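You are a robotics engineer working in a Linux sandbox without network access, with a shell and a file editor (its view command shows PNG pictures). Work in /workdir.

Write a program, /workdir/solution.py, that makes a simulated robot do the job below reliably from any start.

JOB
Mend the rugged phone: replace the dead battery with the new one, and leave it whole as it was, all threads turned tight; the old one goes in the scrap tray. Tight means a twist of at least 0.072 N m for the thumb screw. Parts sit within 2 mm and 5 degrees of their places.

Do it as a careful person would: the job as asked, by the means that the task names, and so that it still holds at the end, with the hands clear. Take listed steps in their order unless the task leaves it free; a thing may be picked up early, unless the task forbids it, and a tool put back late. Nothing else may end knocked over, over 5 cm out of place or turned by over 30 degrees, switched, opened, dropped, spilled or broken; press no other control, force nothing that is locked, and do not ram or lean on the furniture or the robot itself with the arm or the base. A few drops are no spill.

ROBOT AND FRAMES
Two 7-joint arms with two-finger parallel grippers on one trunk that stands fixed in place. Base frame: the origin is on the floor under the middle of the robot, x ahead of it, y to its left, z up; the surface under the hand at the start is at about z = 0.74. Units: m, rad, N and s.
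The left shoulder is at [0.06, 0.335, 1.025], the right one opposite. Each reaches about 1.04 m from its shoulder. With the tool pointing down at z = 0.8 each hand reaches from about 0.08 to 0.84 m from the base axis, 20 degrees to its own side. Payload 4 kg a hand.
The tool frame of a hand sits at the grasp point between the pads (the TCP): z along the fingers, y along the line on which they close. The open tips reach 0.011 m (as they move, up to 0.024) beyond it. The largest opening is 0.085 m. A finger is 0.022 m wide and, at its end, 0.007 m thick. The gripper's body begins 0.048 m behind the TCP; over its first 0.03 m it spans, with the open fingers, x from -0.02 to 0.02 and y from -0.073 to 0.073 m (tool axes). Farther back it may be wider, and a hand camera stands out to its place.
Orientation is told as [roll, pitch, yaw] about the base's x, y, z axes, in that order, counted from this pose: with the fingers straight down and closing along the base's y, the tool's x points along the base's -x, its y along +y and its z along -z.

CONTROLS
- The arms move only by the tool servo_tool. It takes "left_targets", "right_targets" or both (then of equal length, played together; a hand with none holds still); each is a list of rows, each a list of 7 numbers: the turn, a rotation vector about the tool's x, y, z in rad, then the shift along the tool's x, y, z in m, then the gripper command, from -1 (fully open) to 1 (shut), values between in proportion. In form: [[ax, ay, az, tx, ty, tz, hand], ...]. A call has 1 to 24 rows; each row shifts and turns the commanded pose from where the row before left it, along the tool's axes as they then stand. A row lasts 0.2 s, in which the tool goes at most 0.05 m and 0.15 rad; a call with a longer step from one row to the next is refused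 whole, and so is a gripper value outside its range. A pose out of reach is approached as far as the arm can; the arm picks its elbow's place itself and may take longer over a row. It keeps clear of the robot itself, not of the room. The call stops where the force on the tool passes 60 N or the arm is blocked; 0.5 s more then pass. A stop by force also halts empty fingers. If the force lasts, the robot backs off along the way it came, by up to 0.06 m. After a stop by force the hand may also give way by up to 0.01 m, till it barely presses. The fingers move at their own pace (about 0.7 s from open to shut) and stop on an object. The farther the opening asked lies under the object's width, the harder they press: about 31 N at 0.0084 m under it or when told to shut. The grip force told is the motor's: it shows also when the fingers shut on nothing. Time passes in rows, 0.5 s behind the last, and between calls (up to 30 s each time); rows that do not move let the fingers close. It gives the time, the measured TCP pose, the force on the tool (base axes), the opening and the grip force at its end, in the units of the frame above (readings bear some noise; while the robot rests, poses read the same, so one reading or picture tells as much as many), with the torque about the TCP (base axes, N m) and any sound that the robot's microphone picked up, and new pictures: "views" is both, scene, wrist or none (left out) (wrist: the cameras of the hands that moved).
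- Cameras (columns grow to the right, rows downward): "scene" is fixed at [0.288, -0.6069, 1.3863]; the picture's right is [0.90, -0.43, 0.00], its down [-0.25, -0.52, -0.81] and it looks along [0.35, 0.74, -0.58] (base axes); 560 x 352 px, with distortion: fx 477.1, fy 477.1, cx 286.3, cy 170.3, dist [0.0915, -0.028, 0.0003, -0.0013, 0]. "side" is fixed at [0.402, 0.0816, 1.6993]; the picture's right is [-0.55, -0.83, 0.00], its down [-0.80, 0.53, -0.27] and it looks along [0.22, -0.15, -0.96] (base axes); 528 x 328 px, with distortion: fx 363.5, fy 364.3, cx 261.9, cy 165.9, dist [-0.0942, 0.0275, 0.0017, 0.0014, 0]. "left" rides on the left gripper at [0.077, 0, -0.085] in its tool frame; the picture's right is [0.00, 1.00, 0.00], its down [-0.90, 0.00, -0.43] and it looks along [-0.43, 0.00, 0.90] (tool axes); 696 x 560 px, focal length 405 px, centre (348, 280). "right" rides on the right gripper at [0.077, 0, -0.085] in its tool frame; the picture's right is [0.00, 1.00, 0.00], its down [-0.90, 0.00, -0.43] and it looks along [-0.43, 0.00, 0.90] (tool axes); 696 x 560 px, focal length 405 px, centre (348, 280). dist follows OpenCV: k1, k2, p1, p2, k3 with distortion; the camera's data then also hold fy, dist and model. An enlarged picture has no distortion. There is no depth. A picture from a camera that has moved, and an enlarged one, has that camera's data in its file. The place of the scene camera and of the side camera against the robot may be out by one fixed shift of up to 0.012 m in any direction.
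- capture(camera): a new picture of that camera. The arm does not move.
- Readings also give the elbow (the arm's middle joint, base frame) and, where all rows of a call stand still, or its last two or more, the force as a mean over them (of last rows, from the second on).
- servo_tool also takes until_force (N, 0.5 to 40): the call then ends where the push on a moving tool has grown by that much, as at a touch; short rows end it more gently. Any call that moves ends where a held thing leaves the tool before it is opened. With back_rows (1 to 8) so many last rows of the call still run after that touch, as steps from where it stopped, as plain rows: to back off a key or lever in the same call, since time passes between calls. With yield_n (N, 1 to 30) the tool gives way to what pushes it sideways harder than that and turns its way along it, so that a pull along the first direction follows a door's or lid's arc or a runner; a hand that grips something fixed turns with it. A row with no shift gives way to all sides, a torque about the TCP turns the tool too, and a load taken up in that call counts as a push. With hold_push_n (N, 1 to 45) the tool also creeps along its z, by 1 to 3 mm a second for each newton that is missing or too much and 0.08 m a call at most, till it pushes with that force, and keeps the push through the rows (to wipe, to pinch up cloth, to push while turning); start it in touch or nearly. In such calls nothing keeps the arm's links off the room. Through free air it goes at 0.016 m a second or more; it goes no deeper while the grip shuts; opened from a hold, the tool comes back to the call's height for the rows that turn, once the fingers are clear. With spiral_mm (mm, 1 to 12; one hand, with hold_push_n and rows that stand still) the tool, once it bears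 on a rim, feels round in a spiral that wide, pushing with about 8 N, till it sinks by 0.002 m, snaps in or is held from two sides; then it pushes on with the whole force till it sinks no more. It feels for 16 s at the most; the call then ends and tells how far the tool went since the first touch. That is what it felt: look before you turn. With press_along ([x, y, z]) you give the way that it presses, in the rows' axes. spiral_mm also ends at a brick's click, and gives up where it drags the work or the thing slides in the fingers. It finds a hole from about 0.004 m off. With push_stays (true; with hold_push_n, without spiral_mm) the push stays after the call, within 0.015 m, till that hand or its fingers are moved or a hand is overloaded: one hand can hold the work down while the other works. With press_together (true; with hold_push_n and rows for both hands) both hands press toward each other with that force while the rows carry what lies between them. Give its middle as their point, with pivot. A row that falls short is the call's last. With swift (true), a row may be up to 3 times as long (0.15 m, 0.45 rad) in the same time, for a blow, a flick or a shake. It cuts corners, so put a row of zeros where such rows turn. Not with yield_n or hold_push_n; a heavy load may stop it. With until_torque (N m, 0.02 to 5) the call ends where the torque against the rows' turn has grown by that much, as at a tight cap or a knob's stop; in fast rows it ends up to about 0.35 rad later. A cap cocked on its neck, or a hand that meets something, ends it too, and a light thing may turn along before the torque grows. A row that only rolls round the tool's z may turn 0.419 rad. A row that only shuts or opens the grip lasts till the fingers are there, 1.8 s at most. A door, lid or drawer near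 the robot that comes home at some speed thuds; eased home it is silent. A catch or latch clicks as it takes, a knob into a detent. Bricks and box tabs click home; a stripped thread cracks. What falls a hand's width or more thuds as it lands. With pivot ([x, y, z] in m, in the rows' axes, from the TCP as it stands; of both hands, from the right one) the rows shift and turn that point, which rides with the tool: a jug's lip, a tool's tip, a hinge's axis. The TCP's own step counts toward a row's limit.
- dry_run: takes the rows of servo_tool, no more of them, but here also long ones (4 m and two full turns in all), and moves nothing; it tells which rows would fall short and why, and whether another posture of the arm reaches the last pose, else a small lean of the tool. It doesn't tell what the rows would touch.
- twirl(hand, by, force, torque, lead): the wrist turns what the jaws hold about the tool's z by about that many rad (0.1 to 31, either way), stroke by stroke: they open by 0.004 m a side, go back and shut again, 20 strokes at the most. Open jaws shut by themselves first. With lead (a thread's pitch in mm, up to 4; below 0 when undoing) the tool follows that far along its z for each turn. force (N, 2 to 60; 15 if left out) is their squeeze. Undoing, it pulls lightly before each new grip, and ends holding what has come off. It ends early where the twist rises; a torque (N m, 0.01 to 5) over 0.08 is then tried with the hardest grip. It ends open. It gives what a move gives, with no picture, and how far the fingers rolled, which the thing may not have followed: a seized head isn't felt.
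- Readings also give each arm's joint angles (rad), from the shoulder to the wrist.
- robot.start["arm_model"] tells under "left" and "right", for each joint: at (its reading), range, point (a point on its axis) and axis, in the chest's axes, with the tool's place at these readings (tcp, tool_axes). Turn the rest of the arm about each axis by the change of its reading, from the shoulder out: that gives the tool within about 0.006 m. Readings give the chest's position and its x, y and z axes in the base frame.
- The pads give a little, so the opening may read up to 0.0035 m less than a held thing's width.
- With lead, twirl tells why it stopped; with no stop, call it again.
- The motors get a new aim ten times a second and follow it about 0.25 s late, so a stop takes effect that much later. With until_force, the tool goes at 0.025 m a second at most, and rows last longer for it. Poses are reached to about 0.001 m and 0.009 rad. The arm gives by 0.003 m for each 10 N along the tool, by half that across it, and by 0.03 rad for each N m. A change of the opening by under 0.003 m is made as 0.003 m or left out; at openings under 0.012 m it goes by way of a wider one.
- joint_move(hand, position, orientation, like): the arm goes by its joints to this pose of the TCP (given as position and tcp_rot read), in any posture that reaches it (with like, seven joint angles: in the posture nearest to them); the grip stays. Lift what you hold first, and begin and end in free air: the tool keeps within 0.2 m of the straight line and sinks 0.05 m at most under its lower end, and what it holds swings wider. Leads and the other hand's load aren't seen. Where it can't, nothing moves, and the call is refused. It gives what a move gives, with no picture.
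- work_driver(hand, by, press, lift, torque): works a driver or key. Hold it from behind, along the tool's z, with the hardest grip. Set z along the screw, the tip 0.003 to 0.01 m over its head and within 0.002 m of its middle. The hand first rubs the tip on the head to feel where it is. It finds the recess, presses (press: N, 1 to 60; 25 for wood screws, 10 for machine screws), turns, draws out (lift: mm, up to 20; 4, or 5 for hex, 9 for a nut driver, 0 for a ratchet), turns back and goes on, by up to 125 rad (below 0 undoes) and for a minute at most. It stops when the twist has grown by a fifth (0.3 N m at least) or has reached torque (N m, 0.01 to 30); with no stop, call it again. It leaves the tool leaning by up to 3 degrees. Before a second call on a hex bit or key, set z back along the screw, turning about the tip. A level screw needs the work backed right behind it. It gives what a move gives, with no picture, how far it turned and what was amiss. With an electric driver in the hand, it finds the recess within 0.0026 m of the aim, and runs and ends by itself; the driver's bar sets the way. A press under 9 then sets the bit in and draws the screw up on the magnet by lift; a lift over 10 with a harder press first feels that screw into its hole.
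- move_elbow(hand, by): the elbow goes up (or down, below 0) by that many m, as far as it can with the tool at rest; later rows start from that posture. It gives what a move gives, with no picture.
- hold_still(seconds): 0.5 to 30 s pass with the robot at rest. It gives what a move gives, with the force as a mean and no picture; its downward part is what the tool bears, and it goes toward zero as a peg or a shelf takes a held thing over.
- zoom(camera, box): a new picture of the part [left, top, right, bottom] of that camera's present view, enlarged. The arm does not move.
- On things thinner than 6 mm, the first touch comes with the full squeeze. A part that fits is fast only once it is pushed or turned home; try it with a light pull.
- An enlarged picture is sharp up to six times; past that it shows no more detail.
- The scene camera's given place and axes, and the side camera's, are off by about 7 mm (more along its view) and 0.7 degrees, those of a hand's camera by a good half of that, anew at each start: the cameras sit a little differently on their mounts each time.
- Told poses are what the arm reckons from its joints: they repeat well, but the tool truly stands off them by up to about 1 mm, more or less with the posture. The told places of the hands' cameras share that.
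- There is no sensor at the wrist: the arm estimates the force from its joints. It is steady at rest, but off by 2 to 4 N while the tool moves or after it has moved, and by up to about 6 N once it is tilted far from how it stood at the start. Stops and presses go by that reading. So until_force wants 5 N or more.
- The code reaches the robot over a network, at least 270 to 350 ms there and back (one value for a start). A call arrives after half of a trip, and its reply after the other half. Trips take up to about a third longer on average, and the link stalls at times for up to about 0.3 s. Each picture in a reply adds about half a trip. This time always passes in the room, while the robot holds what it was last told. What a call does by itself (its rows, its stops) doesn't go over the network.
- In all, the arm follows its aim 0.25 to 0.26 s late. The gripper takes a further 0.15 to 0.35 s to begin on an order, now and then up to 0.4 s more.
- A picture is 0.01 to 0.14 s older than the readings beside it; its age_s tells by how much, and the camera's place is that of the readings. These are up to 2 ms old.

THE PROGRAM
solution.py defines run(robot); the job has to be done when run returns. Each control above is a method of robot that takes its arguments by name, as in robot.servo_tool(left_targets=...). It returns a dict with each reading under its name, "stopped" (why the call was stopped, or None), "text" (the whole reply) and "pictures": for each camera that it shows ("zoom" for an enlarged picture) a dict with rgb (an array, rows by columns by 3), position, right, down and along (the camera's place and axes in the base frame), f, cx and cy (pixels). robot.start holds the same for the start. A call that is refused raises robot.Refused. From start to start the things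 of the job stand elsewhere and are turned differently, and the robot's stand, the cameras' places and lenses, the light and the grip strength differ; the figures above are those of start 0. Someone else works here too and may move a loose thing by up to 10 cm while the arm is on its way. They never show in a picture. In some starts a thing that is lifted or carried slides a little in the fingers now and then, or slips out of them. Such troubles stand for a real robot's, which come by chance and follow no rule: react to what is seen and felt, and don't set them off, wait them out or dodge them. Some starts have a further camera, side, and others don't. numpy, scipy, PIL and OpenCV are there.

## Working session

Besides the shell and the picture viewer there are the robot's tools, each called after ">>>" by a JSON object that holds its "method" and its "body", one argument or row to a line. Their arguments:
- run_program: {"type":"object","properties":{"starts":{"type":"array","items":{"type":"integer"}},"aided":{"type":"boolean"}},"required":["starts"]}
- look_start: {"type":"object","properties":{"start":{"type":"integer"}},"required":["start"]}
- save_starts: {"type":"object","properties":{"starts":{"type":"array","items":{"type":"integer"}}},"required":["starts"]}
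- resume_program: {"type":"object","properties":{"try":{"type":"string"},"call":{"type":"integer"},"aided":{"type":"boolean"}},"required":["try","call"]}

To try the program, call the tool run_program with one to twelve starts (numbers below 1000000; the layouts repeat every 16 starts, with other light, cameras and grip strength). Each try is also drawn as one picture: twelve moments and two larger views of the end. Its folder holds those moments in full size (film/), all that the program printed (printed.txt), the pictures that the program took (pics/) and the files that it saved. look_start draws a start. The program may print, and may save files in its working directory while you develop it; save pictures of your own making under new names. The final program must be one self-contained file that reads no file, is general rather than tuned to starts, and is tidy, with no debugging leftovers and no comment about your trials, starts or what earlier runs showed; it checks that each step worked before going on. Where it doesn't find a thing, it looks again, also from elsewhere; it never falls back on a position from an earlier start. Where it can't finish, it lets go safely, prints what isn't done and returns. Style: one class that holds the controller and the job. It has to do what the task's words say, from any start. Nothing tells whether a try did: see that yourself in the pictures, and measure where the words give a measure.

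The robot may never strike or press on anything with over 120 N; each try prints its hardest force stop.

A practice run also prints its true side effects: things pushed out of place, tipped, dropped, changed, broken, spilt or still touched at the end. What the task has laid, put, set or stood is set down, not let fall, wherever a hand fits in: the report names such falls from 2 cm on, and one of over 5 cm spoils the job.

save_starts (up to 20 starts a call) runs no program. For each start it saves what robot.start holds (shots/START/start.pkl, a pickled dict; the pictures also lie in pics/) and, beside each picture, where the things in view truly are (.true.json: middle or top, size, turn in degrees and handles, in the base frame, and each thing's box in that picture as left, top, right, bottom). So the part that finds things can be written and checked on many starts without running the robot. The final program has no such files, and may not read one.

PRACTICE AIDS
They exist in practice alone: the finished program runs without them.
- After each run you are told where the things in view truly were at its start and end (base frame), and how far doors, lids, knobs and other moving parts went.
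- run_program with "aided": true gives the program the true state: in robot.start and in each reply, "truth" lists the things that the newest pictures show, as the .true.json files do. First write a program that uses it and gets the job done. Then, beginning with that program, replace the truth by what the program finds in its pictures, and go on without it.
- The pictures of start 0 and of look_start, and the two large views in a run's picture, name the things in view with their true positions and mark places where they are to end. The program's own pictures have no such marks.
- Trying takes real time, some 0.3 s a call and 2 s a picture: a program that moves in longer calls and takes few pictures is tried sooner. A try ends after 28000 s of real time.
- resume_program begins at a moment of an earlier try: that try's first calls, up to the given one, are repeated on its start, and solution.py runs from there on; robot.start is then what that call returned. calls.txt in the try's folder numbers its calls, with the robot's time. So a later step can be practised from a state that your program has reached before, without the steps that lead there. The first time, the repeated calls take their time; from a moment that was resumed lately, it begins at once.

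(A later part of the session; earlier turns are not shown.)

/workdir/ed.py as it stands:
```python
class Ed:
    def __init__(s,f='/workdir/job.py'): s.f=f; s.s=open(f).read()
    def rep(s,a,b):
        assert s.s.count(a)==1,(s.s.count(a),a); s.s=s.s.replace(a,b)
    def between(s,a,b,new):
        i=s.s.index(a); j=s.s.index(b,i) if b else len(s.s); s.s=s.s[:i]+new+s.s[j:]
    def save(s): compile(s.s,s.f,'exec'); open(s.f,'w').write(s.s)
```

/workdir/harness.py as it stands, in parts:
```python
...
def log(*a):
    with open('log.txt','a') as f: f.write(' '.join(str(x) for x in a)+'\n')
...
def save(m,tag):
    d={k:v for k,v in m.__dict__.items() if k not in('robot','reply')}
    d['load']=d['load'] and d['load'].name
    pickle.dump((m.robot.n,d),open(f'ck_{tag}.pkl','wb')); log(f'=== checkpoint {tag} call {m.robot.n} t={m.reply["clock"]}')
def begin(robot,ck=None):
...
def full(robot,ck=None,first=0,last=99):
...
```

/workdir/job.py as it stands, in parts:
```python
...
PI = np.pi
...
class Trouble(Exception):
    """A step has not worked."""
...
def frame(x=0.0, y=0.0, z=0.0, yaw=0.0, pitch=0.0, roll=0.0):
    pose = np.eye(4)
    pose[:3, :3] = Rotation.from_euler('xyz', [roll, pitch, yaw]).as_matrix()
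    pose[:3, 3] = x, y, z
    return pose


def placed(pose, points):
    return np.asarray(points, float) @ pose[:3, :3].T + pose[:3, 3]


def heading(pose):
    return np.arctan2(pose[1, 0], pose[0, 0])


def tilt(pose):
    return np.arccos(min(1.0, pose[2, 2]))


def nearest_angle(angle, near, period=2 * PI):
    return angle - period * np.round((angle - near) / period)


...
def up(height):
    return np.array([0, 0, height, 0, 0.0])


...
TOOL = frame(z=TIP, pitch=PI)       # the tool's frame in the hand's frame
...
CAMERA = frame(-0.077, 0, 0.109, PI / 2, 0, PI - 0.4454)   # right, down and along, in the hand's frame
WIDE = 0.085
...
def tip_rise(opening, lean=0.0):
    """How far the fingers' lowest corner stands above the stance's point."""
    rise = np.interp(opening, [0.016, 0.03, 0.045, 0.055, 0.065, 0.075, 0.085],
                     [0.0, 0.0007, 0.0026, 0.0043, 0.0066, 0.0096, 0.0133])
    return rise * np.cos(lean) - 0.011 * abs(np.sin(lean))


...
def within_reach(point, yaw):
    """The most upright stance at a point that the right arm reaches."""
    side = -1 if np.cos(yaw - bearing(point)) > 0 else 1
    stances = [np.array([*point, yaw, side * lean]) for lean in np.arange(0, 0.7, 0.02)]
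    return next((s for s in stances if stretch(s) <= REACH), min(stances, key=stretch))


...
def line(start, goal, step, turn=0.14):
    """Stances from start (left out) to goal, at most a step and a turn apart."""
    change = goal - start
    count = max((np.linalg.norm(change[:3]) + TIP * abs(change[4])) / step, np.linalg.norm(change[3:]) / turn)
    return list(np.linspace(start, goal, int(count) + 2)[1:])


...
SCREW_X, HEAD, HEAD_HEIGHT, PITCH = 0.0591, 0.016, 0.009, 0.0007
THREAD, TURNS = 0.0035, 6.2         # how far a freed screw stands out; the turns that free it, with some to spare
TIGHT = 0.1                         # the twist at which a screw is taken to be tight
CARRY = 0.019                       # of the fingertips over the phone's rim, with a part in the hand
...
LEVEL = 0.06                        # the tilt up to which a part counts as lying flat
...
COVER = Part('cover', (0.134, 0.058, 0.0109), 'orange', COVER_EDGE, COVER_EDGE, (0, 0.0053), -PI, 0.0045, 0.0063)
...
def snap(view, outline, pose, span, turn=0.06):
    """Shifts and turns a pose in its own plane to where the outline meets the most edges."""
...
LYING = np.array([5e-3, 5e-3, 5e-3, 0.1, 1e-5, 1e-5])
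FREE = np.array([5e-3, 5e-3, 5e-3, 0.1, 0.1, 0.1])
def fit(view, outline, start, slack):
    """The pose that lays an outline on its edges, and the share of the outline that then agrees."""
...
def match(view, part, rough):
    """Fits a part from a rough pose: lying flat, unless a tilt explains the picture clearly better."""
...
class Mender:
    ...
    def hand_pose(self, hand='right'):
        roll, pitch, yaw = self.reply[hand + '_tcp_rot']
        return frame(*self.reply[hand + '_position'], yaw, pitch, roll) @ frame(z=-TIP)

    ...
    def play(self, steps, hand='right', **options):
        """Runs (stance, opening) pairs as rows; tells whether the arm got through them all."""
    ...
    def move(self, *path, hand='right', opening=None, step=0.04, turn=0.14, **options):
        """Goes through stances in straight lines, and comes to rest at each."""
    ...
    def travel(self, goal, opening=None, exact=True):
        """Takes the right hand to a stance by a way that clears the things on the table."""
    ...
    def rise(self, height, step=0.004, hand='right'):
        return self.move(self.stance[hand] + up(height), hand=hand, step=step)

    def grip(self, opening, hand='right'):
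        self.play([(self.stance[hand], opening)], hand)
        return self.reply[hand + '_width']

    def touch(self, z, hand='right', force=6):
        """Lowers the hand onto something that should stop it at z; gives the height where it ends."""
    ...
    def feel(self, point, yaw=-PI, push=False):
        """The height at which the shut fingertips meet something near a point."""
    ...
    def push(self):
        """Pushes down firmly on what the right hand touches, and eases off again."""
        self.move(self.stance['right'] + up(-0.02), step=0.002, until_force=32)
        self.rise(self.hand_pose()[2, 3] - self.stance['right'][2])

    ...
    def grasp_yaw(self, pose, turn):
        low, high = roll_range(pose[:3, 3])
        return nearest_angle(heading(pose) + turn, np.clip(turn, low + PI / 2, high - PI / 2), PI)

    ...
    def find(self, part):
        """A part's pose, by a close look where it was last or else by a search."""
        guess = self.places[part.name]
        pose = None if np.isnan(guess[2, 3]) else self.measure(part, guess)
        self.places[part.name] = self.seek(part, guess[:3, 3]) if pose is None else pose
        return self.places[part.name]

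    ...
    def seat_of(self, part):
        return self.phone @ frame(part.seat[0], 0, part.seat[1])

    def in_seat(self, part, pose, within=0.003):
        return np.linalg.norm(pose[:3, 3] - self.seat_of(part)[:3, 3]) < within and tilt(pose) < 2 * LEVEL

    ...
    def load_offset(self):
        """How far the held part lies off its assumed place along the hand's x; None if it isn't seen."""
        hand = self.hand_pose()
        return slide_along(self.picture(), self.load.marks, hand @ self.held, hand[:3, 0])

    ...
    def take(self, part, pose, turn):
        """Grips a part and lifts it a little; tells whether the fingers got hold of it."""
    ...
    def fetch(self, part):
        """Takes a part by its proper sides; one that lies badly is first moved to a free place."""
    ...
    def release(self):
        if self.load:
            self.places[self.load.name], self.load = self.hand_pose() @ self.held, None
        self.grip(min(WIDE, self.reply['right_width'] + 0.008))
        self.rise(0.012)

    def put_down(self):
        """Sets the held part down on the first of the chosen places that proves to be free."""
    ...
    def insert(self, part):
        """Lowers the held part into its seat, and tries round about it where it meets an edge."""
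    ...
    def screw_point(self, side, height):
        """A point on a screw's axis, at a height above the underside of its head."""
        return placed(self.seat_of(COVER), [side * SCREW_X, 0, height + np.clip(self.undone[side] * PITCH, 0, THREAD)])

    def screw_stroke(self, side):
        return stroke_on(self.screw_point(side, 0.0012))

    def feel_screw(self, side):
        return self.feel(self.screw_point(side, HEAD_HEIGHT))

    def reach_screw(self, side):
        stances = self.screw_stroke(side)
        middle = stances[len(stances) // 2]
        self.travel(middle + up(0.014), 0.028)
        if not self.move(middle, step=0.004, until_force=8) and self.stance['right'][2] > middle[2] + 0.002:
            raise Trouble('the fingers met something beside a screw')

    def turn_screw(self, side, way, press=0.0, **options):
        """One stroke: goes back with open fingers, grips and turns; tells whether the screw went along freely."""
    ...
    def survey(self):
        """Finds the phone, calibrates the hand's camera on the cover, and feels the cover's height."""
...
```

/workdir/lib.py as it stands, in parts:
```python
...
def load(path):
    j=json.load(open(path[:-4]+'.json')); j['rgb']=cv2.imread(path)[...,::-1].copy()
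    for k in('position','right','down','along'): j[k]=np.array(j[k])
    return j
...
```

```bash
cd /workdir; grep -v "^      \[\|^  >\|spot(\|match(" runs/033_start1/log.txt | awk '/#### STEP 11/{exit} {print}' | grep -v "recognise(view, cover\|turn_screw\|touch(\|find(\|feel(\|===" | cut -c1-170 | sed -n 1,100p; grep "heard" runs/033_start*/log.txt | sed -e 's/.*\(\[[0-9]*\] [rl][0-9]* [^=]*\).*\(heard.*\)/\1 \2/'
```

```text
#### STEP 0 find the phone 0.0
    calibrate([view, view, view, view ..6], [(0.6181,-0.0199,0.7719)y0.3t0.8, (0.617) = [[ 0.0004  0.0038 -0.0009  0.0068  0.0013  0.0061], (0.6191,-0.0198,0.7749)y0.1t0.
#### STEP 1 undo the far screw 43.5
    feel_screw(1) = 0.7840
    feel_screw(1) = 0.7876
#### STEP 2 undo the near screw 157.9
    feel_screw(-1) = 0.7840
    feel_screw(-1) = 0.7872
#### STEP 3 take off the cover 266.3
    free_spots(view, [ 0.4489 -0.1896  0.7401], 0.1700, 0.7401, [0.1600, 0.1100], tab) = [[ 0.4429 -0.1896  0.7401], [ 0.4249 -0.0956  0.7401], [ 0.4169 -0.2836  0.7401]]
    measure(cover, (0.6191,-0.0198,0.7749)y0.1t0.0) = (0.6183,-0.0199,0.7749)y0.1t0.0
    load_offset() = 0.0003
!!! Trouble: the cover slipped out of the fingers.
    measure(cover, (0.6172,-0.0196,0.7760)y-0.0t0.0) = (0.6186,-0.0196,0.7760)y-0.1t0.0
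    seek(cover, [ 0.6184 -0.0196     nan]) = (0.6186,-0.0196,0.7760)y-0.1t0.0
    free_spots(view, [ 0.4489 -0.1896  0.7401], 0.1700, 0.7401, [0.1600, 0.1100], tab) = [[ 0.4449 -0.1896  0.7401], [ 0.4269 -0.0956  0.7401], [ 0.4149 -0.2836  0.7401]]
    measure(cover, (0.6186,-0.0196,0.7760)y-0.1t0.0) = (0.6187,-0.0195,0.7760)y-0.0t0.0
    load_offset() = 0.0009
    take(cover, (0.6187,-0.0195,0.7760)y-0.0t0.0, -3.1416) = True
    measure(cover, (0.4449,-0.1896,0.7509)y-0.2t0.1) = (0.4452,-0.1897,0.7509)y-0.0t0.1
#### STEP 4 take off the bracket 340.2
    free_spots(view, [ 0.6389 -0.2296  0.7441], 0.1700, 0.7441, [0.0700, 0.0700], blu) = [[ 0.6389 -0.2656  0.7441], [ 0.5789 -0.2516  0.7441], [ 0.6989 -0.2536  0.7441]]
    measure(bracket, (0.6071,-0.0199,0.7691)y0.1t0.0) = (0.6063,-0.0202,0.7691)y0.3t0.0
    load_offset() = 0.0006
    take(bracket, (0.6063,-0.0202,0.7691)y0.3t0.0, -4.7124) = True
    measure(bracket, (0.6384,-0.2659,0.7489)y0.1t0.1) = (0.6388,-0.2667,0.7489)y0.3t0.1
#### STEP 5 take off the connector 390.2
    free_spots(view, [ 0.6389 -0.2296  0.7441], 0.1700, 0.7441, [0.0700, 0.0700], blu) = [[ 0.6849 -0.2516  0.7441], [ 0.5929 -0.2596  0.7441], [ 0.6249 -0.3776  0.7441]]
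    measure(connector, (0.6472,-0.0198,0.7691)y0.1t0.0) = (0.6463,-0.0203,0.7691)y0.2t0.0
    load_offset() = 0.0007
    take(connector, (0.6463,-0.0203,0.7691)y0.2t0.0, -3.1416) = True
    measure(connector, (0.6846,-0.2517,0.7516)y0.2t0.2) = (0.6849,-0.2519,0.7516)y0.4t0.2
#### STEP 6 scrap the dead battery 426.7
    find_area(scrap tray, 0.7571) = (0.6231,0.1722,0.7571)y0.0t0.0
    measure(dead battery, (0.6111,-0.0199,0.7640)y0.1t0.0) = (0.6109,-0.0212,0.7640)y0.6t0.0
    load_offset() = 0.0002
    take(dead battery, (0.6109,-0.0212,0.7640)y0.6t0.0, -1.5708) = True
    recognise(view, dead battery, (0.6231,0.1722,0.7511)y-47.8t0.0, 0.0600) = (0.6243,0.1719,0.7500)y-47.9t0.0 cpu0.6
#### STEP 7 put in the new battery 479.5
    recognise(view, new battery, (0.6389,-0.2296,0.7511)y0.1t0.0, 0.2000) = (0.6268,-0.1933,0.7512)y-35.2t0.0 cpu3.3
    measure(new battery, (0.6268,-0.1933,0.7512)y-35.2t0.0) = (0.6275,-0.1935,0.7512)y-35.1t0.0
    seek(new battery, [ 0.6389 -0.2296     nan]) = (0.6275,-0.1935,0.7512)y-35.1t0.0
    measure_phone(-1.5708) = view
    measure(new battery, (0.6275,-0.1935,0.7512)y-35.1t0.0) = (0.6276,-0.1936,0.7512)y-35.1t0.0
    load_offset() = 0.0006
    take(new battery, (0.6276,-0.1936,0.7512)y-35.1t0.0, -1.5708) = True
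    load_offset() = -0.0000
    measure(new battery, (0.6103,-0.0211,0.7642)y0.2t0.1) = (0.6107,-0.0206,0.7642)y0.4t0.1
#### STEP 8 put in the connector 524.4
    measure_phone(-3.1416) = view
    measure(connector, (0.6849,-0.2519,0.7516)y0.4t0.2) = (0.6850,-0.2521,0.7516)y0.1t0.2
    load_offset() = 0.0010
    take(connector, (0.6850,-0.2521,0.7516)y0.1t0.2, -3.1416) = True
    load_offset() = -0.0000
    measure(connector, (0.6465,-0.0202,0.7688)y-0.0t0.1) = (0.6467,-0.0203,0.7688)y0.1t0.1
#### STEP 9 put in the bracket 562.5
    measure_phone(-4.7124) = view
    measure(bracket, (0.6388,-0.2667,0.7489)y0.3t0.1) = (0.6383,-0.2667,0.7489)y0.2t0.1
    load_offset() = 0.0010
    take(bracket, (0.6383,-0.2667,0.7489)y0.2t0.1, -4.7124) = True
    load_offset() = -0.0000
    measure(bracket, (0.6077,-0.0200,0.7687)y0.1t0.1) = (0.6075,-0.0201,0.7687)y0.3t0.1
#### STEP 10 put in the cover 601.5
    measure_phone(-3.1416) = view
    measure(cover, (0.4452,-0.1897,0.7509)y-0.0t0.1) = (0.4449,-0.1898,0.7509)y-0.1t0.1
    load_offset() = -0.0001
    take(cover, (0.4449,-0.1898,0.7509)y-0.1t0.1, -3.1416) = True
    load_offset() = -0.0000
    measure(cover, (0.6199,-0.0203,0.7754)y-0.0t0.1) = (0.6198,-0.0206,0.7754)y-0.0t0.1
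[112] r6  t heard: pop']
[130] r6  t heard: pop']
[196] r12 {'until_force': 32} t heard: snap']
[217] r12 {'until_force': 32} t heard: snap']
[118] r6  t heard: pop']
[134] r1  t heard: pop']
[204] r12 {'until_force': 32} t heard: snap']
[226] r12 {'until_force': 32} t heard: snap']
```

View /workdir/runs/033_start4/film.png

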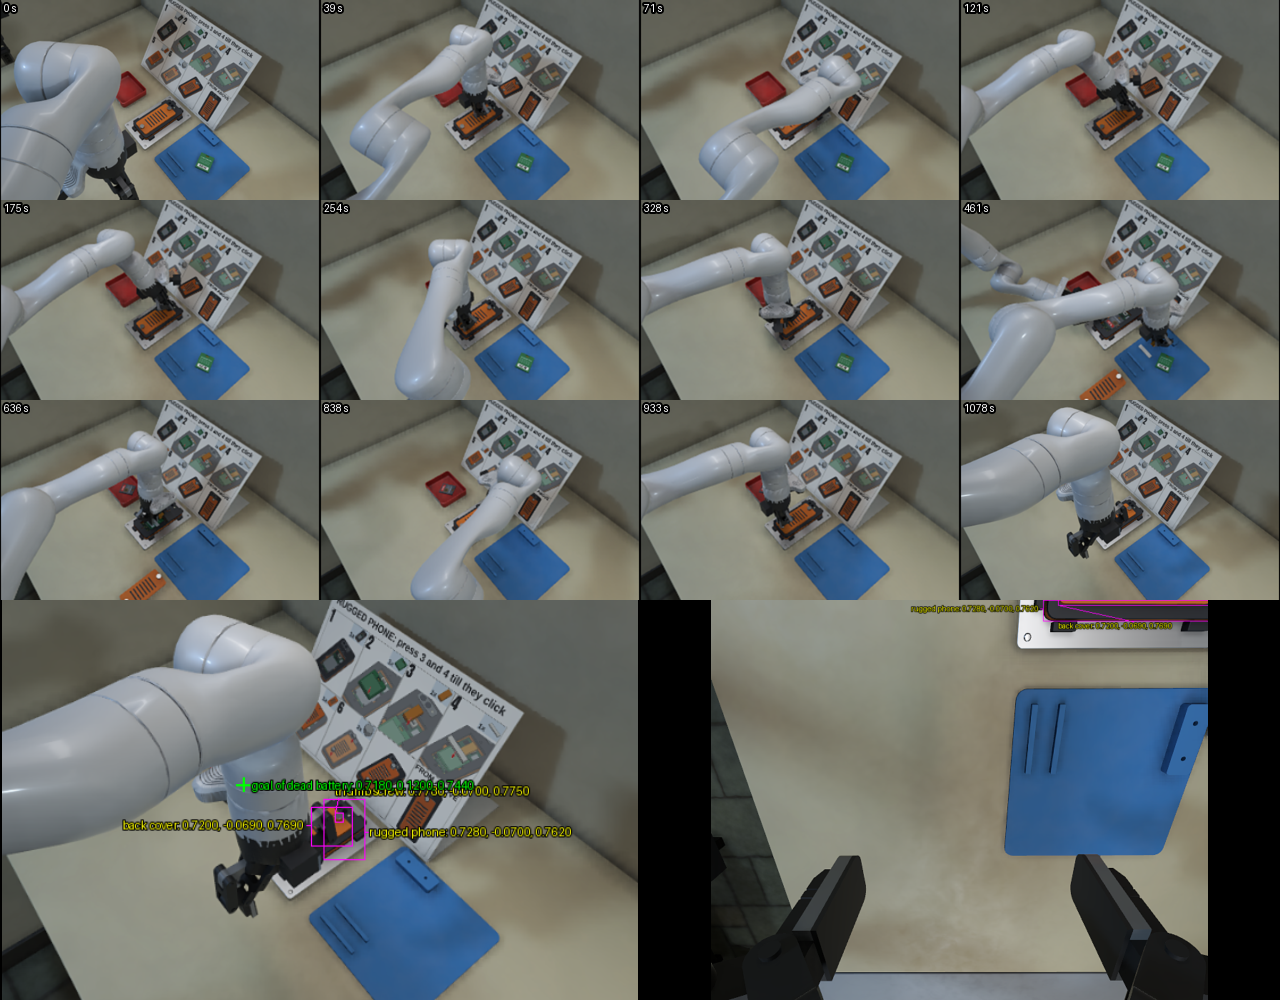

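```bash
cd /workdir; grep "#### STEP\|feel_screw(.*=\|!!!" runs/033_start4/log.txt | cut -c1-60 | tr '\n' ';'; echo; awk '/#### STEP 4/,/#### STEP 11/' runs/033_start4/log.txt | grep "touch(\|take(.*=\|load_offset() =\|####\|measure(.*=" | cut -c1-130;  awk '/#### STEP 11/,/#### STEP 12/' runs/033_start4/log.txt | grep "until_torque" | cut -c1-200 | sed -e 's/p=.* e=/e=/' | cut -c1-150
```

```text
#### STEP 0 find the phone 0.0;#### STEP 1 undo the far screw 43.4;    feel_screw(1) = 0.7843;    feel_screw(1) = 0.7876;#### STEP 2 undo the near screw 232.1;    feel_screw(-1) = 0.7841;    feel_screw(-1) = 0.7878;#### STEP 3 take off the cover 343.0;#### STEP 4 take off the bracket 379.5;#### STEP 5 take off the connector 428.6;#### STEP 6 scrap the dead battery 466.2;#### STEP 7 put in the new battery 518.5;#### STEP 8 put in the connector 563.2;#### STEP 9 put in the bracket 603.3;#### STEP 10 put in the cover 642.9;#### STEP 11 tighten the far screw 677.1;    feel_screw(1) = 0.7877;    feel_screw(1) = 0.7842;#### STEP 12 tighten the near screw 856.3;    feel_screw(-1) = 0.7877;    feel_screw(-1) = 0.7861;!!! Trouble: a screw is not tight.;    feel_screw(-1) = 0.7860;    feel_screw(-1) = 0.7859;!!! Trouble: a screw is not tight.;    feel_screw(-1) = 0.7859;    feel_screw(-1) = 0.7849;!!! Trouble: a screw is not tight.;    feel_screw(-1) = 0.7850;    feel_screw(-1) = 0.7841;
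#### STEP 4 take off the bracket 379.5
    touch(0.7795, left) = 0.7802
    measure(bracket, (0.7066,-0.0687,0.7695)y-0.1t0.0) = (0.7064,-0.0678,0.7695)y0.2t0.0
    touch(0.7642) = 0.7643
    load_offset() = 0.0000
    take(bracket, (0.7064,-0.0678,0.7695)y0.2t0.0, -4.7124) = True
    touch(0.7461) = 0.7456
    measure(bracket, (0.7245,-0.2151,0.7490)y0.4t0.2) = (0.7243,-0.2155,0.7490)y0.2t0.2
#### STEP 5 take off the connector 428.6
    measure(connector, (0.7467,-0.0688,0.7695)y-0.1t0.0) = (0.7469,-0.0680,0.7695)y-0.0t0.0
    touch(0.7622) = 0.7652
    load_offset() = 0.0021
    take(connector, (0.7469,-0.0680,0.7695)y-0.0t0.0, -3.1416) = True
    touch(0.7504) = 0.7488
    measure(connector, (0.7717,-0.2151,0.7509)y0.1t0.3) = (0.7734,-0.2149,0.7509)y0.1t0.3
#### STEP 6 scrap the dead battery 466.2
    measure(dead battery, (0.7106,-0.0687,0.7644)y-0.1t0.0) = (0.7103,-0.0679,0.7644)y0.3t0.0
    touch(0.7512) = 0.7515
    load_offset() = 0.0010
    take(dead battery, (0.7103,-0.0679,0.7644)y0.3t0.0, -1.5708) = True
    touch(0.7498) = 0.7499
#### STEP 7 put in the new battery 518.5
    measure(new battery, (0.7467,-0.2851,0.7516)y24.6t0.0) = (0.7472,-0.2852,0.7516)y24.4t0.0
    measure(new battery, (0.7472,-0.2852,0.7516)y24.4t0.0) = (0.7470,-0.2850,0.7516)y24.5t0.0
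    touch(0.7384) = 0.7386
    load_offset() = 0.0004
    take(new battery, (0.7470,-0.2850,0.7516)y24.5t0.0, -1.5708) = True
    load_offset() = -0.0000
    touch(0.7553) = 0.7560
    measure(new battery, (0.7104,-0.0686,0.7650)y0.1t0.2) = (0.7102,-0.0685,0.7650)y-0.2t0.2
#### STEP 8 put in the connector 563.2
    measure(connector, (0.7734,-0.2149,0.7509)y0.1t0.3) = (0.7732,-0.2149,0.7509)y-0.0t0.3
    touch(0.7436) = 0.7452
    load_offset() = 0.0003
    take(connector, (0.7732,-0.2149,0.7509)y-0.0t0.3, -3.1416) = True
    load_offset() = 0.0002
    touch(0.7661) = 0.7673
    measure(connector, (0.7467,-0.0681,0.7693)y0.3t0.1) = (0.7467,-0.0681,0.7693)y0.3t0.1
#### STEP 9 put in the bracket 603.3
    measure(bracket, (0.7243,-0.2155,0.7490)y0.2t0.2) = (0.7243,-0.2157,0.7490)y0.5t0.2
    touch(0.7437) = 0.7444
    load_offset() = 0.0001
    take(bracket, (0.7243,-0.2157,0.7490)y0.5t0.2, -4.7124) = True
    load_offset() = -0.0000
    touch(0.7651) = 0.7666
    measure(bracket, (0.7073,-0.0679,0.7696)y0.5t0.3) = (0.7070,-0.0676,0.7696)y0.2t0.3
#### STEP 10 put in the cover 642.9
    measure(cover, (0.5445,-0.2317,0.7513)y-0.1t0.1) = (0.5443,-0.2319,0.7513)y-0.1t0.1
    touch(0.7334) = 0.7336
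    load_offset() = 0.0003
    take(cover, (0.5443,-0.2319,0.7513)y-0.1t0.1, -3.1416) = True
    load_offset() = -0.0000
    touch(0.7656) = 0.7663
    measure(cover, (0.7193,-0.0675,0.7760)y0.1t0.2) = (0.7195,-0.0674,0.7760)y-0.0t0.2
#### STEP 11 tighten the far screw 677.1
      [256] r15 {'until_torque': 0.1} t=696.5 e=[-0.3  0.8  0. ] r=[-0.003, 0.454, 2.51] F=[-0.3, -1.3, -0.2] Tz=-0.18 w=0.0281 g=0.0   
      [258] r15 {'until_torque': 0.1} t=705.4 e=[-0.7  0.9  0.1] r=[-0.005, 0.452, 2.51] F=[0.5, -0.5, -0.1] Tz=-0.2 w=0.0281 g=0.1   
      [260] r15 {'until_torque': 0.1} t=714.2 e=[-0.5  1.1  0.2] r=[-0.005, 0.45, 2.508] F=[0.7, -0.9, -0.8] Tz=0.07 w=0.0281 g=0.0   
      [262] r15 {'until_torque': 0.1} t=722.9 e=[ 0.   0.7 -0.3] r=[-0.005, 0.447, 2.506] F=[0.9, -0.4, -0.1] Tz=-0.14 w=0.0281 g=0.0   
      [264] r15 {'until_torque': 0.1} t=732.6 e=[ 0.1  1.  -0.2] r=[0.0, 0.448, 2.511] F=[-0.1, -1.2, -0.7] Tz=-0.05 w=0.0281 g=0.2   
      [266] r15 {'until_torque': 0.1} t=741.8 e=[-0.7  0.5  0.1] r=[-0.005, 0.452, 2.51] F=[0.0, -0.8, -0.6] Tz=0.01 w=0.0281 g=0.0   
      [268] r15 {'until_torque': 0.1} t=750.6 e=[-0.5 -1.3 -0.7] r=[0.0, 0.447, 2.498] F=[-0.4, -0.6, -0.1] Tz=0.1 w=0.0281 g=0.0  row 15 (right hand)
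      [271] r15 {'until_torque': 0.1} t=761.2 e=[ 0.2 -0.1  0.2] r=[0.002, 0.447, 2.51] F=[0.6, -0.7, -1.2] Tz=-0.12 w=0.0281 g=0.2   
      [273] r15 {'until_torque': 0.1} t=769.9 e=[-0.5 -0.1  0.2] r=[0.0, 0.452, 2.508] F=[1.1, 0.4, -1.7] Tz=-0.2 w=0.0281 g=0.1   
      [275] r15 {'until_torque': 0.1} t=778.8 e=[-0.   0.3  0.2] r=[-0.002, 0.448, 2.51] F=[0.4, -0.2, -0.7] Tz=-0.03 w=0.0281 g=0.1   
      [277] r15 {'until_torque': 0.1} t=789.0 e=[ 0.7 -0.9  0.1] r=[0.0, 0.449, 2.506] F=[1.1, 0.1, 0.2] Tz=-0.1 w=0.0281 g=0.0   
      [279] r15 {'until_torque': 0.1} t=798.4 e=[ 0.6 -0.2 -0.4] r=[0.0, 0.448, 2.508] F=[0.9, -1.5, -0.4] Tz=-0.12 w=0.0281 g=0.0   
      [281] r15 {'until_torque': 0.1} t=807.7 e=[0.1 0.1 0.2] r=[0.0, 0.451, 2.506] F=[0.4, -1.1, 0.2] Tz=-0.03 w=0.0281 g=0.0   
      [283] r15 {'until_torque': 0.1} t=815.4 e=[-0.2 -6.8  0. ] r=[0.002, 0.452, -2.578] F=[1.0, 1.6, -0.3] Tz=-0.01 w=0.0156 g=23.4  row 7 (right ha
      [286] r15 {'until_torque': 0.1} t=824.3 e=[-0.3  0.3  0.4] r=[0.0, 0.45, 2.508] F=[0.8, -1.3, -0.5] Tz=-0.06 w=0.0281 g=0.0   
      [288] r15 {'until_torque': 0.1} t=833.8 e=[-0.1  0.3  0.2] r=[-0.004, 0.445, 2.512] F=[0.0, 0.6, -0.1] Tz=-0.05 w=0.0283 g=0.1   
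      [290] r15 {'until_torque': 0.1} t=840.6 e=[ 0.8 -7.2 -0.5] r=[0.004, 0.452, -2.381] F=[1.1, 0.3, 0.2] Tz=-0.03 w=0.0151 g=21.9  row 6 (right han
      [293] r15 {'until_torque': 0.1} t=847.0 e=[ 2.7 -8.2 -0. ] r=[-0.003, 0.455, -1.977] F=[1.2, 1.0, -0.5] Tz=-0.09 w=0.0156 g=23.4  row 3 (right h
```

```bash
cd /workdir; python - <<'E'
from ed import Ed
e=Ed()
e.between("    def turn_screw","    # ------------------------------------------------------------------------ the steps",'''    def turn_screw(self, side, goal, squeeze=0.010, **options):
        """One stroke toward a count of turns undone; tells whether the hand got through it."""
        angle = 2 * PI * (goal - self.undone[side])
        stances = self.screw_stroke(side)[::1 if angle > 0 else -1]
        while len(stances) > 2 and abs(stances[-1][3] - stances[1][3]) > abs(angle):
            stances.pop(0)
        start, here = stances[0][3], self.stance['right'][3]
        back = sorted((stance for stance in self.screw_stroke(side) if min(here, start) < stance[3] < max(here, start)),
                      key=lambda stance: abs(stance[3] - here))
        back = back[::2 if stances[0][4] else 1] + [stances[0]] * 2
        self.play([(stance, 0.028) for stance in back] + [(stances[0], squeeze)], swift=True)
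        if abs(self.reply['right_width'] - HEAD) > 0.003:
            raise Trouble('the fingers missed a screw')
        press = 0.001 if angle < 0 and self.undone[side] > 3.5 else 0.0
        steps = [(stance + up(PITCH * (stance[3] - start) / (2 * PI) - press), squeeze) for stance in stances[1:]]
        through = self.play(steps + [(steps[-1][0], 0.028)], **options)
        self.undone[side] += (self.stance['right'][3] - start) / (2 * PI)
        if not through:
            self.grip(0.028)
        return through

    def run_screw(self, side, goal):
        way = np.sign(goal - self.undone[side])
        self.reach_screw(side)
        while way * (goal - self.undone[side]) > 0:
            if not self.turn_screw(side, goal):
                raise Trouble('a screw could not be turned')

    def count_turns(self, side):
        """Feels by how many turns a screw stands out."""
        top = self.feel(self.screw_point(side, HEAD_HEIGHT))
        self.undone[side] = (top - self.head_top.setdefault(side, top)) / PITCH
        return self.undone[side]

    def undo_screw(self, side):
        """Undoes a screw until it stands loose in the cover."""
        self.count_turns(side)
        self.run_screw(side, TURNS)
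        if self.count_turns(side) < THREAD / PITCH - 1:
            raise Trouble('a screw has not come free')

    def tighten_screw(self, side):
        """Runs a screw down, turns on until the pads slip on its head, and feels for the twist."""
        if not -2 < self.count_turns(side) < 8:
            raise Trouble('a screw does not stand in the cover')
        if self.undone[side] > 0.7:
            self.run_screw(side, -0.2)
            if self.count_turns(side) > 0.7:
                raise Trouble('a screw has not gone down')
        self.run_screw(side, -0.8)
        if all(self.turn_screw(side, self.undone[side] - 0.15, squeeze, until_torque=TIGHT)
               for squeeze in (0.010, 0.009, 0.008, 0.007)):
            raise Trouble('a screw does not get tight')

''')
e.rep('''    def feel_screw(self, side):
        return self.feel(self.screw_point(side, HEAD_HEIGHT))

''','')
e.rep("self.phone[:3, 3] + [-0.15, -0.15, 0.2], -0.5 * PI, 0]","self.phone[:3, 3] + [-0.25, -0.05, 0.25], -0.5 * PI, 0]")
e.save()
E
cat > solution.py <<'E'
import sys; sys.path.insert(0,'/workdir')
from harness import *
def ang(m):
    m.robot.capture(camera='scene'); a=[(round(t['middle'][0],2),t['turn_deg'] if 'turn_deg' in t else list(t.values())[3]) for t in m.robot.tr if 'screw' in t['name']]
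    m.robot.capture(camera='right'); return a+[(round(t['middle'][0],2),t['turn_deg'] if 'turn_deg' in t else list(t.values())[3]) for t in m.robot.tr if 'screw' in t['name']]
def run(robot):
    m=begin(robot); m.survey(); print('left grip',m.reply['left_gripper_force'])
    for side in (1,-1):
        m.reach_screw(side); print('lean',m.stance['right'][4])
        for sq,opt in ((0.010,{}),(0.010,dict(until_torque=0.1)),(0.008,{}),(0.0,{}),(0.0,dict(until_torque=0.1))):
            b=m.undone[side]; r=m.turn_screw(side,b-(0.15 if opt else 0.25),sq,**opt)
            print(side,sq,opt,r,round((m.undone[side]-b)*6.28,2),ang(m))
E
python -c "
import json;print(json.load(open([__import__('glob').glob('/workdir/shots/0/**/*.true.json',recursive=True)][0][0])))" | cut -c1-500
```

```text
{'time_s': 0.0, 'things': [{'name': 'new battery', 'centre': [0.683, -0.166, 0.747], 'size': [0.045, 0.054, 0.007], 'yaw': -86.0, 'tilt': 0, 'foot_top_z': [0.744, 0.751], 'box': [268, 118, 292, 141]}, {'name': 'back cover', 'centre': [0.669, -0.02, 0.769], 'size': [0.058, 0.134, 0.011], 'yaw': -90.0, 'tilt': 0, 'foot_top_z': [0.764, 0.775], 'box': [217, 134, 260, 184]}, {'name': 'thumb screw', 'centre': [0.61, -0.02, 0.775], 'size': [0.016, 0.016, 0.018], 'yaw': -90.0, 'tilt': 0, 'foot_top_z': [
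```

```bash
cd /workdir; cat > solution.py <<'E'
import sys; sys.path.insert(0,'/workdir')
from harness import *
def ang(m):
    a={}
    for c in ('scene','right'):
        m.robot.capture(camera=c); a.update({round(t['centre'][0],2):t['yaw'] for t in m.robot.tr if 'screw' in t['name']})
    return a
def run(robot):
    m=begin(robot); m.survey(); print('left grip',m.reply['left_gripper_force'])
    for side in (1,-1):
        m.reach_screw(side); print('lean',m.stance['right'][4])
        for sq,opt in ((0.010,{}),(0.010,dict(until_torque=0.1)),(0.008,{}),(0.0,{})):
            b=m.undone[side]; r=m.turn_screw(side,b-(0.15 if opt else 0.25),sq,**opt)
            print(side,sq,opt,r,round((m.undone[side]-b)*6.28,2),ang(m))
E
```

```text
(no output)
```

>>> {"method": "run_program", "body": {
  "starts": [0,11,2],
  "aided": true
}}

```text
start 0: the program ran to its end; ended at 118 s after 57 calls; force stops 0; side effects: none; picture: runs/034_start0/film.png
truly, at the start (base frame, m): new battery middle [0.683, -0.166, 0.747], turned -86.0 degrees; back cover middle [0.669, -0.02, 0.769], turned -90.0 degrees; thumb screw middle [0.61, -0.02, 0.775], turned -90.0 degrees; thumb screw middle [0.728, -0.02, 0.775], turned -90.0 degrees; fix scrap top [0.516, -0.033, 0.744], turned -90.0 degrees; scrap tray middle [0.516, -0.033, 0.755], turned -90.0 degrees; rugged phone middle [0.678, -0.02, 0.762], turned -90.0 degrees
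truly, at the end (base frame, m): new battery middle [0.683, -0.166, 0.747], turned -86.0 degrees; back cover middle [0.669, -0.02, 0.769], turned -91.0 degrees; thumb screw middle [0.61, -0.019, 0.775], turned -123.0 degrees; thumb screw middle [0.728, -0.02, 0.775], turned -122.0 degrees; fix scrap top [0.516, -0.033, 0.744], turned -90.0 degrees; rugged phone middle [0.678, -0.02, 0.762], turned -91.0 degrees; scrap tray middle [0.516, -0.033, 0.755], turned -90.0 degrees; leaflet middle [0.902, -0.044, 0.873], turned -86.0 degrees
left grip 25.1
lean 0.2
1 0.01 {} True -1.62 {0.61: -90.0, 0.73: -107.0}
1 0.01 {'until_torque': 0.1} False -0.19 {0.61: -90.0, 0.73: -108.0}
1 0.008 {} True -1.62 {0.61: -90.0, 0.73: -111.0}
1 0.0 {} True -1.62 {0.61: -91.0, 0.73: -122.0}
lean 0.0
-1 0.01 {} True -1.6 {0.61: -108.0, 0.73: -122.0}
-1 0.01 {'until_torque': 0.1} False -0.31 {0.61: -109.0, 0.73: -122.0}
-1 0.008 {} True -1.6 {0.61: -113.0, 0.73: -122.0}
-1 0.0 {} True -1.6 {0.61: -123.0, 0.73: -122.0}

start 11: the program ran to its end; ended at 118 s after 56 calls; force stops 0; side effects: none; picture: runs/034_start11/film.png
truly, at the start (base frame, m): new battery middle [0.767, -0.273, 0.747], turned -122.0 degrees; back cover middle [0.719, -0.07, 0.769], turned -90.0 degrees; thumb screw middle [0.66, -0.07, 0.775], turned -90.0 degrees; thumb screw middle [0.778, -0.07, 0.775], turned -90.0 degrees; fix scrap top [0.718, 0.12, 0.744], turned -90.0 degrees; scrap tray middle [0.718, 0.12, 0.755], turned -90.0 degrees; rugged phone middle [0.728, -0.07, 0.762], turned -90.0 degrees
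truly, at the end (base frame, m): new battery middle [0.767, -0.273, 0.747], turned -122.0 degrees; back cover middle [0.719, -0.07, 0.769], turned -91.0 degrees; thumb screw middle [0.66, -0.069, 0.775], turned -123.0 degrees; thumb screw middle [0.778, -0.07, 0.775], turned -121.0 degrees; fix scrap top [0.718, 0.12, 0.744], turned -90.0 degrees; rugged phone middle [0.728, -0.07, 0.762], turned -91.0 degrees; scrap tray middle [0.718, 0.12, 0.755], turned -90.0 degrees; leaflet middle [0.977, 0.031, 0.873], turned -92.0 degrees
left grip 27.7
lean 0.45
1 0.01 {} True -1.62 {0.66: -91.0, 0.78: -106.0}
1 0.01 {'until_torque': 0.1} False -0.63 {0.66: -90.0, 0.78: -107.0}
1 0.008 {} True -1.62 {0.66: -90.0, 0.78: -120.0}
1 0.0 {} True -1.62 {0.66: -91.0, 0.78: -121.0}
lean 0.0
-1 0.01 {} True -1.6 {0.66: -109.0, 0.78: -121.0}
-1 0.01 {'until_torque': 0.1} False -0.2 {0.66: -110.0, 0.78: -121.0}
-1 0.008 {} True -1.6 {0.66: -116.0, 0.78: -121.0}
-1 0.0 {} True -1.6 {0.66: -123.0, 0.78: -121.0}

start 2: the program ran to its end; ended at 112 s after 56 calls; force stops 0; side effects: none; picture: runs/034_start2/film.png
truly, at the start (base frame, m): new battery middle [0.735, -0.181, 0.747], turned -58.0 degrees; back cover middle [0.669, 0.03, 0.769], turned -90.0 degrees; thumb screw middle [0.61, 0.03, 0.775], turned -90.0 degrees; thumb screw middle [0.728, 0.03, 0.775], turned -90.0 degrees; fix scrap top [0.668, 0.22, 0.744], turned -90.0 degrees; scrap tray middle [0.668, 0.22, 0.755], turned -90.0 degrees; rugged phone middle [0.678, 0.03, 0.762], turned -90.0 degrees
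truly, at the end (base frame, m): new battery middle [0.735, -0.181, 0.747], turned -58.0 degrees; back cover middle [0.669, 0.03, 0.769], turned -91.0 degrees; thumb screw middle [0.61, 0.031, 0.775], turned -122.0 degrees; thumb screw middle [0.728, 0.03, 0.775], turned -120.0 degrees; fix scrap top [0.668, 0.22, 0.744], turned -90.0 degrees; rugged phone middle [0.678, 0.03, 0.762], turned -91.0 degrees; scrap tray middle [0.668, 0.22, 0.755], turned -90.0 degrees; leaflet middle [0.909, 0.034, 0.873], turned -86.0 degrees
left grip 27.5
lean 0.4
1 0.01 {} True -1.62 {0.61: -90.0, 0.73: -107.0}
1 0.01 {'until_torque': 0.1} False -0.08 {0.61: -90.0, 0.73: -107.0}
1 0.008 {} True -1.62 {0.61: -91.0, 0.73: -109.0}
1 0.0 {} True -1.62 {0.61: -91.0, 0.73: -120.0}
lean 0.0
-1 0.01 {} True -1.6 {0.61: -109.0, 0.73: -120.0}
-1 0.01 {'until_torque': 0.1} False -0.37 {0.61: -109.0, 0.73: -120.0}
-1 0.008 {} True -1.6 {0.61: -112.0, 0.73: -120.0}
-1 0.0 {} True -1.6 {0.61: -122.0, 0.73: -120.0}
```

```bash
cd /workdir; grep -c heard runs/034_start*/log.txt; cp job.py job_v2.py; python - <<'E'
from ed import Ed
e=Ed()
e.rep("""A hand's stance is (x, y, z, yaw, lean): the point between its shut fingertips, its heading
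(the way its camera looks), and how far its wrist is tipped toward that heading.
""","""A hand's stance is (x, y, z, yaw, lean, roll): the point between its shut fingertips, its heading
(the way its camera looks), and how far its wrist is tipped toward that heading and sideways.
""")
e.between("def stance_of","# ---------------------------------------------------------------------------- the robot",'''def stance_at(point, yaw, lean=0.0):
    return np.array([*point, yaw, lean, 0.0])


def stance_of(pose, near_yaw):
    roll, lean, yaw = Rotation.from_matrix(pose[:3, :3]).as_euler('xyz')
    return np.array([*pose[:3, 3], nearest_angle(yaw, near_yaw), lean, roll])


def up(height, normal=(0, 0, 1)):
    """The change of a stance that lifts it by a height, upright or along a normal."""
    return np.r_[height * np.array(normal), 0.0, 0.0, 0.0]


''')
e.rep("LEFT_REST = np.array([0.38, 0.28, 1.03, 2.1, 0.0])","LEFT_REST = stance_at((0.38, 0.28, 1.03), 2.1)")
e.rep("[np.array([*point, yaw, side * lean]) for lean","[stance_at(point, yaw, side * lean) for lean")
e.rep("np.r_[excess * wrist[:2], 0, 0, 0]","np.r_[excess * wrist[:2], 0, 0, 0, 0]")
e.rep("TIP * abs(change[4])) / step","TIP * np.linalg.norm(change[4:])) / step")
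e.rep("""        stances = [np.array([axis[0] - aside * np.cos(yaw), axis[1] - aside * np.sin(yaw),
                             axis[2] - tip_rise(0.016, lean), yaw, lean])
""","""        stances = [stance_at(axis - [aside * np.cos(yaw), aside * np.sin(yaw), tip_rise(HEAD, lean)], yaw, lean)
""")
e.rep("""        if abs(self.aim[hand] - frame(*self.stance[hand]) @ TOOL)[:3, :3].max() > 5e-4:
            steps = [(self.stance[hand], self.opening[hand])] + steps
""","")
e.rep("""                way = np.linspace(path[:-1], path[1:], 200).reshape(-1, 5)
                self.stance[hand] = way[np.linalg.norm((way - self.stance[hand]) * [1, 1, 1, 0.2, 0.2], axis=1).argmin()]
""","""                way = np.linspace(path[:-1], path[1:], 200).reshape(-1, 6)
                self.stance[hand] = way[np.linalg.norm((way - self.stance[hand]) * np.repeat([1, 0.2], 3), axis=1).argmin()]
""")
e.between("    def touch(self","    def push(self",'''    def touch(self, target, normal=(0, 0, 1), hand='right'):
        """Lowers the hand onto something that should stop it at a point; gives how high above that it ends."""
        gap = np.inf
        for _ in range(4):
            here = self.stance[hand]
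            goal = here + up((target - here[:3]) @ normal - 0.009, normal)
            free = self.play([(stance, self.opening[hand]) for stance in line(here, goal, 0.0018)], hand, until_force=6)
            before, gap = gap, (self.hand_pose(hand)[:3, 3] - target) @ normal
            if free or gap < 0.001 or gap > before - 0.0004:
                break
        return gap

    def feel(self, point, yaw=-PI, push=False):
        """The height at which the shut fingertips meet something near a point."""
        stance = within_reach(point + [0, 0, 0.012], yaw) + up(-0.012)
        stance[:3] -= 0.008 * np.sign(stance[4]) * frame(yaw=yaw)[:3, 0] + [0, 0, tip_rise(0, stance[4])]
        self.travel(stance + up(0.007), 0.0)
        self.touch(stance[:3])
        if push:
            self.push()
        height = point[2] + self.hand_pose()[2, 3] - stance[2]
        self.rise(0.01)
        return height

''')
e.rep("self.travel(np.r_[hand, yaw, 0], WIDE, exact=False)","self.travel(stance_at(hand, yaw), WIDE, exact=False)")
e.between("    def take(self","    def fetch(self",'''    def take(self, part, pose, turn, aside=0.0):
        """Grips a part and lifts it a little; tells whether the fingers got hold of it."""
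        yaw, rim = self.grasp_yaw(pose, turn), self.phone[2, 3]
        width = part.size[1] if abs(np.cos(turn)) > 0.5 else part.size[0]
        opening, seated, flat, lean = width + 0.009, self.in_seat(part, pose), tilt(pose) < LEVEL, 0.0
        if flat or seated:
            pose = frame(*pose[:2, 3], (self.seat_of(part) if seated else pose)[2, 3], heading(pose))
            lean = max((within_reach([*place[:2, 3], rim + 0.02], yaw)[4] for place in (pose, self.seat_of(part))), key=abs)
        grasp = frame(yaw=yaw - heading(pose)) @ frame(aside, pitch=lean)
        top, normal = stance_of(pose @ grasp, yaw), pose[:3, 2]
        ready = top + up(0.007 - tip_rise(opening, lean), normal)
        above = max(0.0, rim + 0.006 - pose[2, 3] - 0.007) + (0.0 if flat else 0.02)
        self.travel(ready + up(above), opening)
        if above < 0.002 or self.move(ready, step=0.005, until_force=8) or self.stance['right'][2] < ready[2] + 0.002:
            gap = self.touch(top[:3] - (part.size[2] + tip_rise(opening, lean)) * normal, normal)
            if flat and not seated and abs(gap) < 0.004:
                sight = placed(frame(yaw=self.grasp_yaw(pose, part.turn)), CAMERA[:3, 2])
                pose[:3, 3] += sight * gap / sight[2]
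                top, gap = stance_of(pose @ grasp, yaw), 0.0
            depth = min(part.depth, part.size[2] - gap - 0.0007)
            if depth > 0.0025:
                self.move(top + up(-depth - tip_rise(width, lean), normal), step=0.002)
                if abs(self.grip(width - 0.009) - width) < 0.003:
                    self.lift(part, pose, grasp)
                    return True
                self.grip(opening)
        self.rise(0.012)
        return False

    def lift(self, part, pose, grasp):
        """Notes how a gripped part sits in the hand, lifts it clear and, if it lay tilted, holds it level."""
        x, _, z = placed(np.linalg.inv(self.hand_pose()), pose[:3, 3])
        self.load, self.held = part, np.linalg.inv(grasp)
        self.held[:3, 3] = x, 0, z
        self.held[0, 3] += self.load_offset() or 0.0
        if not self.rise(0.008, 0.002):
            self.release()
            raise Trouble(f'the {part.name} did not come along')
        if tilt(pose) > LEVEL:
            self.rise(max(0.0, self.phone[2, 3] + CARRY - self.stance['right'][2]), 0.01)
            self.move(stance_at(self.stance['right'][:3], self.stance['right'][3]))

    def shift(self, part):
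        """Takes a part by whichever sides can be gripped, and lays it on a free place."""
        turns = [part.turn] if part is COVER else [part.turn, part.turn + PI / 2]
        if not any(self.take(part, self.find(part), turn, aside) for aside in (0, 0.008, -0.008) for turn in turns):
            raise Trouble(f'the {part.name} could not be gripped')
        self.put_down()

''')
e.rep("""            if self.touch(stance[2]) < stance[2] + 0.0055:""","""            if self.touch(stance[:3]) < 0.0055:""")
e.rep("""            if self.touch(stance[2]) < stance[2] + 0.0022:""","""            if self.touch(stance[:3]) < 0.0022:""")
e.rep("self.travel(np.r_[self.phone[:3, 3] + [-0.02, -0.17, 0.05], self.stance['right'][3], 0])","self.travel(stance_at(self.phone[:3, 3] + [-0.02, -0.17, 0.05], self.stance['right'][3]))")
e.rep("np.r_[placed(self.phone, [-0.047, 0.031, 0]) - 0.011 * frame(yaw=yaw, pitch=lean)[:3, 0], yaw, lean]","stance_at(placed(self.phone, [-0.047, 0.031, 0]) - 0.011 * frame(yaw=yaw, pitch=lean)[:3, 0], yaw, lean)")
e.rep("abs(self.touch(on_rim[2], 'left') - on_rim[2]) > 0.003","abs(self.touch(on_rim[:3], hand='left')) > 0.003")
e.rep("""            resting = floor + part.size[2] - self.held[2, 3] + part.size[1] / 2 * abs(np.sin(stance[4]))
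            self.move(stance + up(resting + 0.02 - stance[2]))
            if self.touch(resting) > resting + 0.012:
""","""            stance[2] = floor + part.size[2] - self.held[2, 3] + part.size[1] / 2 * abs(np.sin(stance[4]))
            self.move(stance + up(0.02))
            if self.touch(stance[:3]) > 0.012:
""")
e.rep("np.r_[self.phone[:3, 3] + [-0.25, -0.05, 0.25], -0.5 * PI, 0]","stance_at(self.phone[:3, 3] + [-0.25, -0.05, 0.25], -0.5 * PI)")
e.rep("(0.010, 0.009, 0.008, 0.007)","(0.009, 0.008, 0.008, 0.007)")
e.between("def match(view","def recognise",'''def match(view, part, rough):
    """Fits a part from a rough pose: lying flat, unless a tilt explains the picture clearly better."""
    level = frame(*rough[:3, 3], heading(rough))
    flat = fit(view, part.outline, snap(view, part.outline, level, 0.005), LYING)
    starts = [flat[0], snap(view, part.outline, rough, 0.003, 0)]
    if 0.3 < flat[1] < 0.8:
        starts += [snap(view, part.outline, flat[0] @ frame(0, 0, 0, 0, *slope), 0.004, 0.03)
                   for slope in ((0.35, 0), (-0.35, 0), (0, 0.35), (0, -0.35))]
    tilted = max((fit(view, part.outline, start, FREE) for start in starts), key=lambda found: found[1])
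    return tilted if tilted[1] > flat[1] + 0.1 else flat


''')
e.save()
E
cat > solution.py <<'E'
import sys; sys.path.insert(0,'/workdir')
import harness
def run(robot): harness.full(robot)
E
cat > summ.sh <<'E'
#!/bin/bash
for r in "$@"; do echo "== $r"; grep "#### STEP\|!!!\|count_turns(.*=" runs/$r/log.txt | sed -e 's/#### STEP \([0-9]*\) [a-z ]*/S\1@/' -e 's/ *count_turns(.*) = /c/' | cut -c1-90 | tr '\n' ' '; echo; echo -n "touch gaps: "; awk '/#### STEP 3 /,/#### STEP 11 /' runs/$r/log.txt | grep "touch(.*=\|#### STEP" | sed -e 's/#### STEP \([0-9]*\).*/| S\1/' -e 's/.*= //' | awk '{if($1=="|")printf "%s ",$0; else printf "%.1f ",$1*1000}'; echo; echo -n "offsets: "; grep "load_offset() =" runs/$r/log.txt | awk '{printf "%.1f ",$3*1000}'; echo; grep -o "heard.*" runs/$r/log.txt | tr '\n' ' '; echo; done
E
chmod +x summ.sh; grep -n "np.r_\[\|np.array(\[\*" job.py | cut -c1-140
```

```text
runs/034_start0/log.txt:0
runs/034_start11/log.txt:0
runs/034_start2/log.txt:0
53:    return np.array([*point, yaw, lean, 0.0])
58:    return np.array([*pose[:3, 3], nearest_angle(yaw, near_yaw), lean, roll])
63:    return np.r_[height * np.array(normal), 0.0, 0.0, 0.0]
104:    return stance - np.r_[excess * wrist[:2], 0, 0, 0, 0]
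299:        change = least_squares(lambda c: np.r_[misfit(view, outline, start @ frame(*c * slack), edges), 0.5 * c],
423:                row = np.r_[Rotation.from_matrix(change[:3, :3]).as_rotvec(), change[:3, 3]]
```

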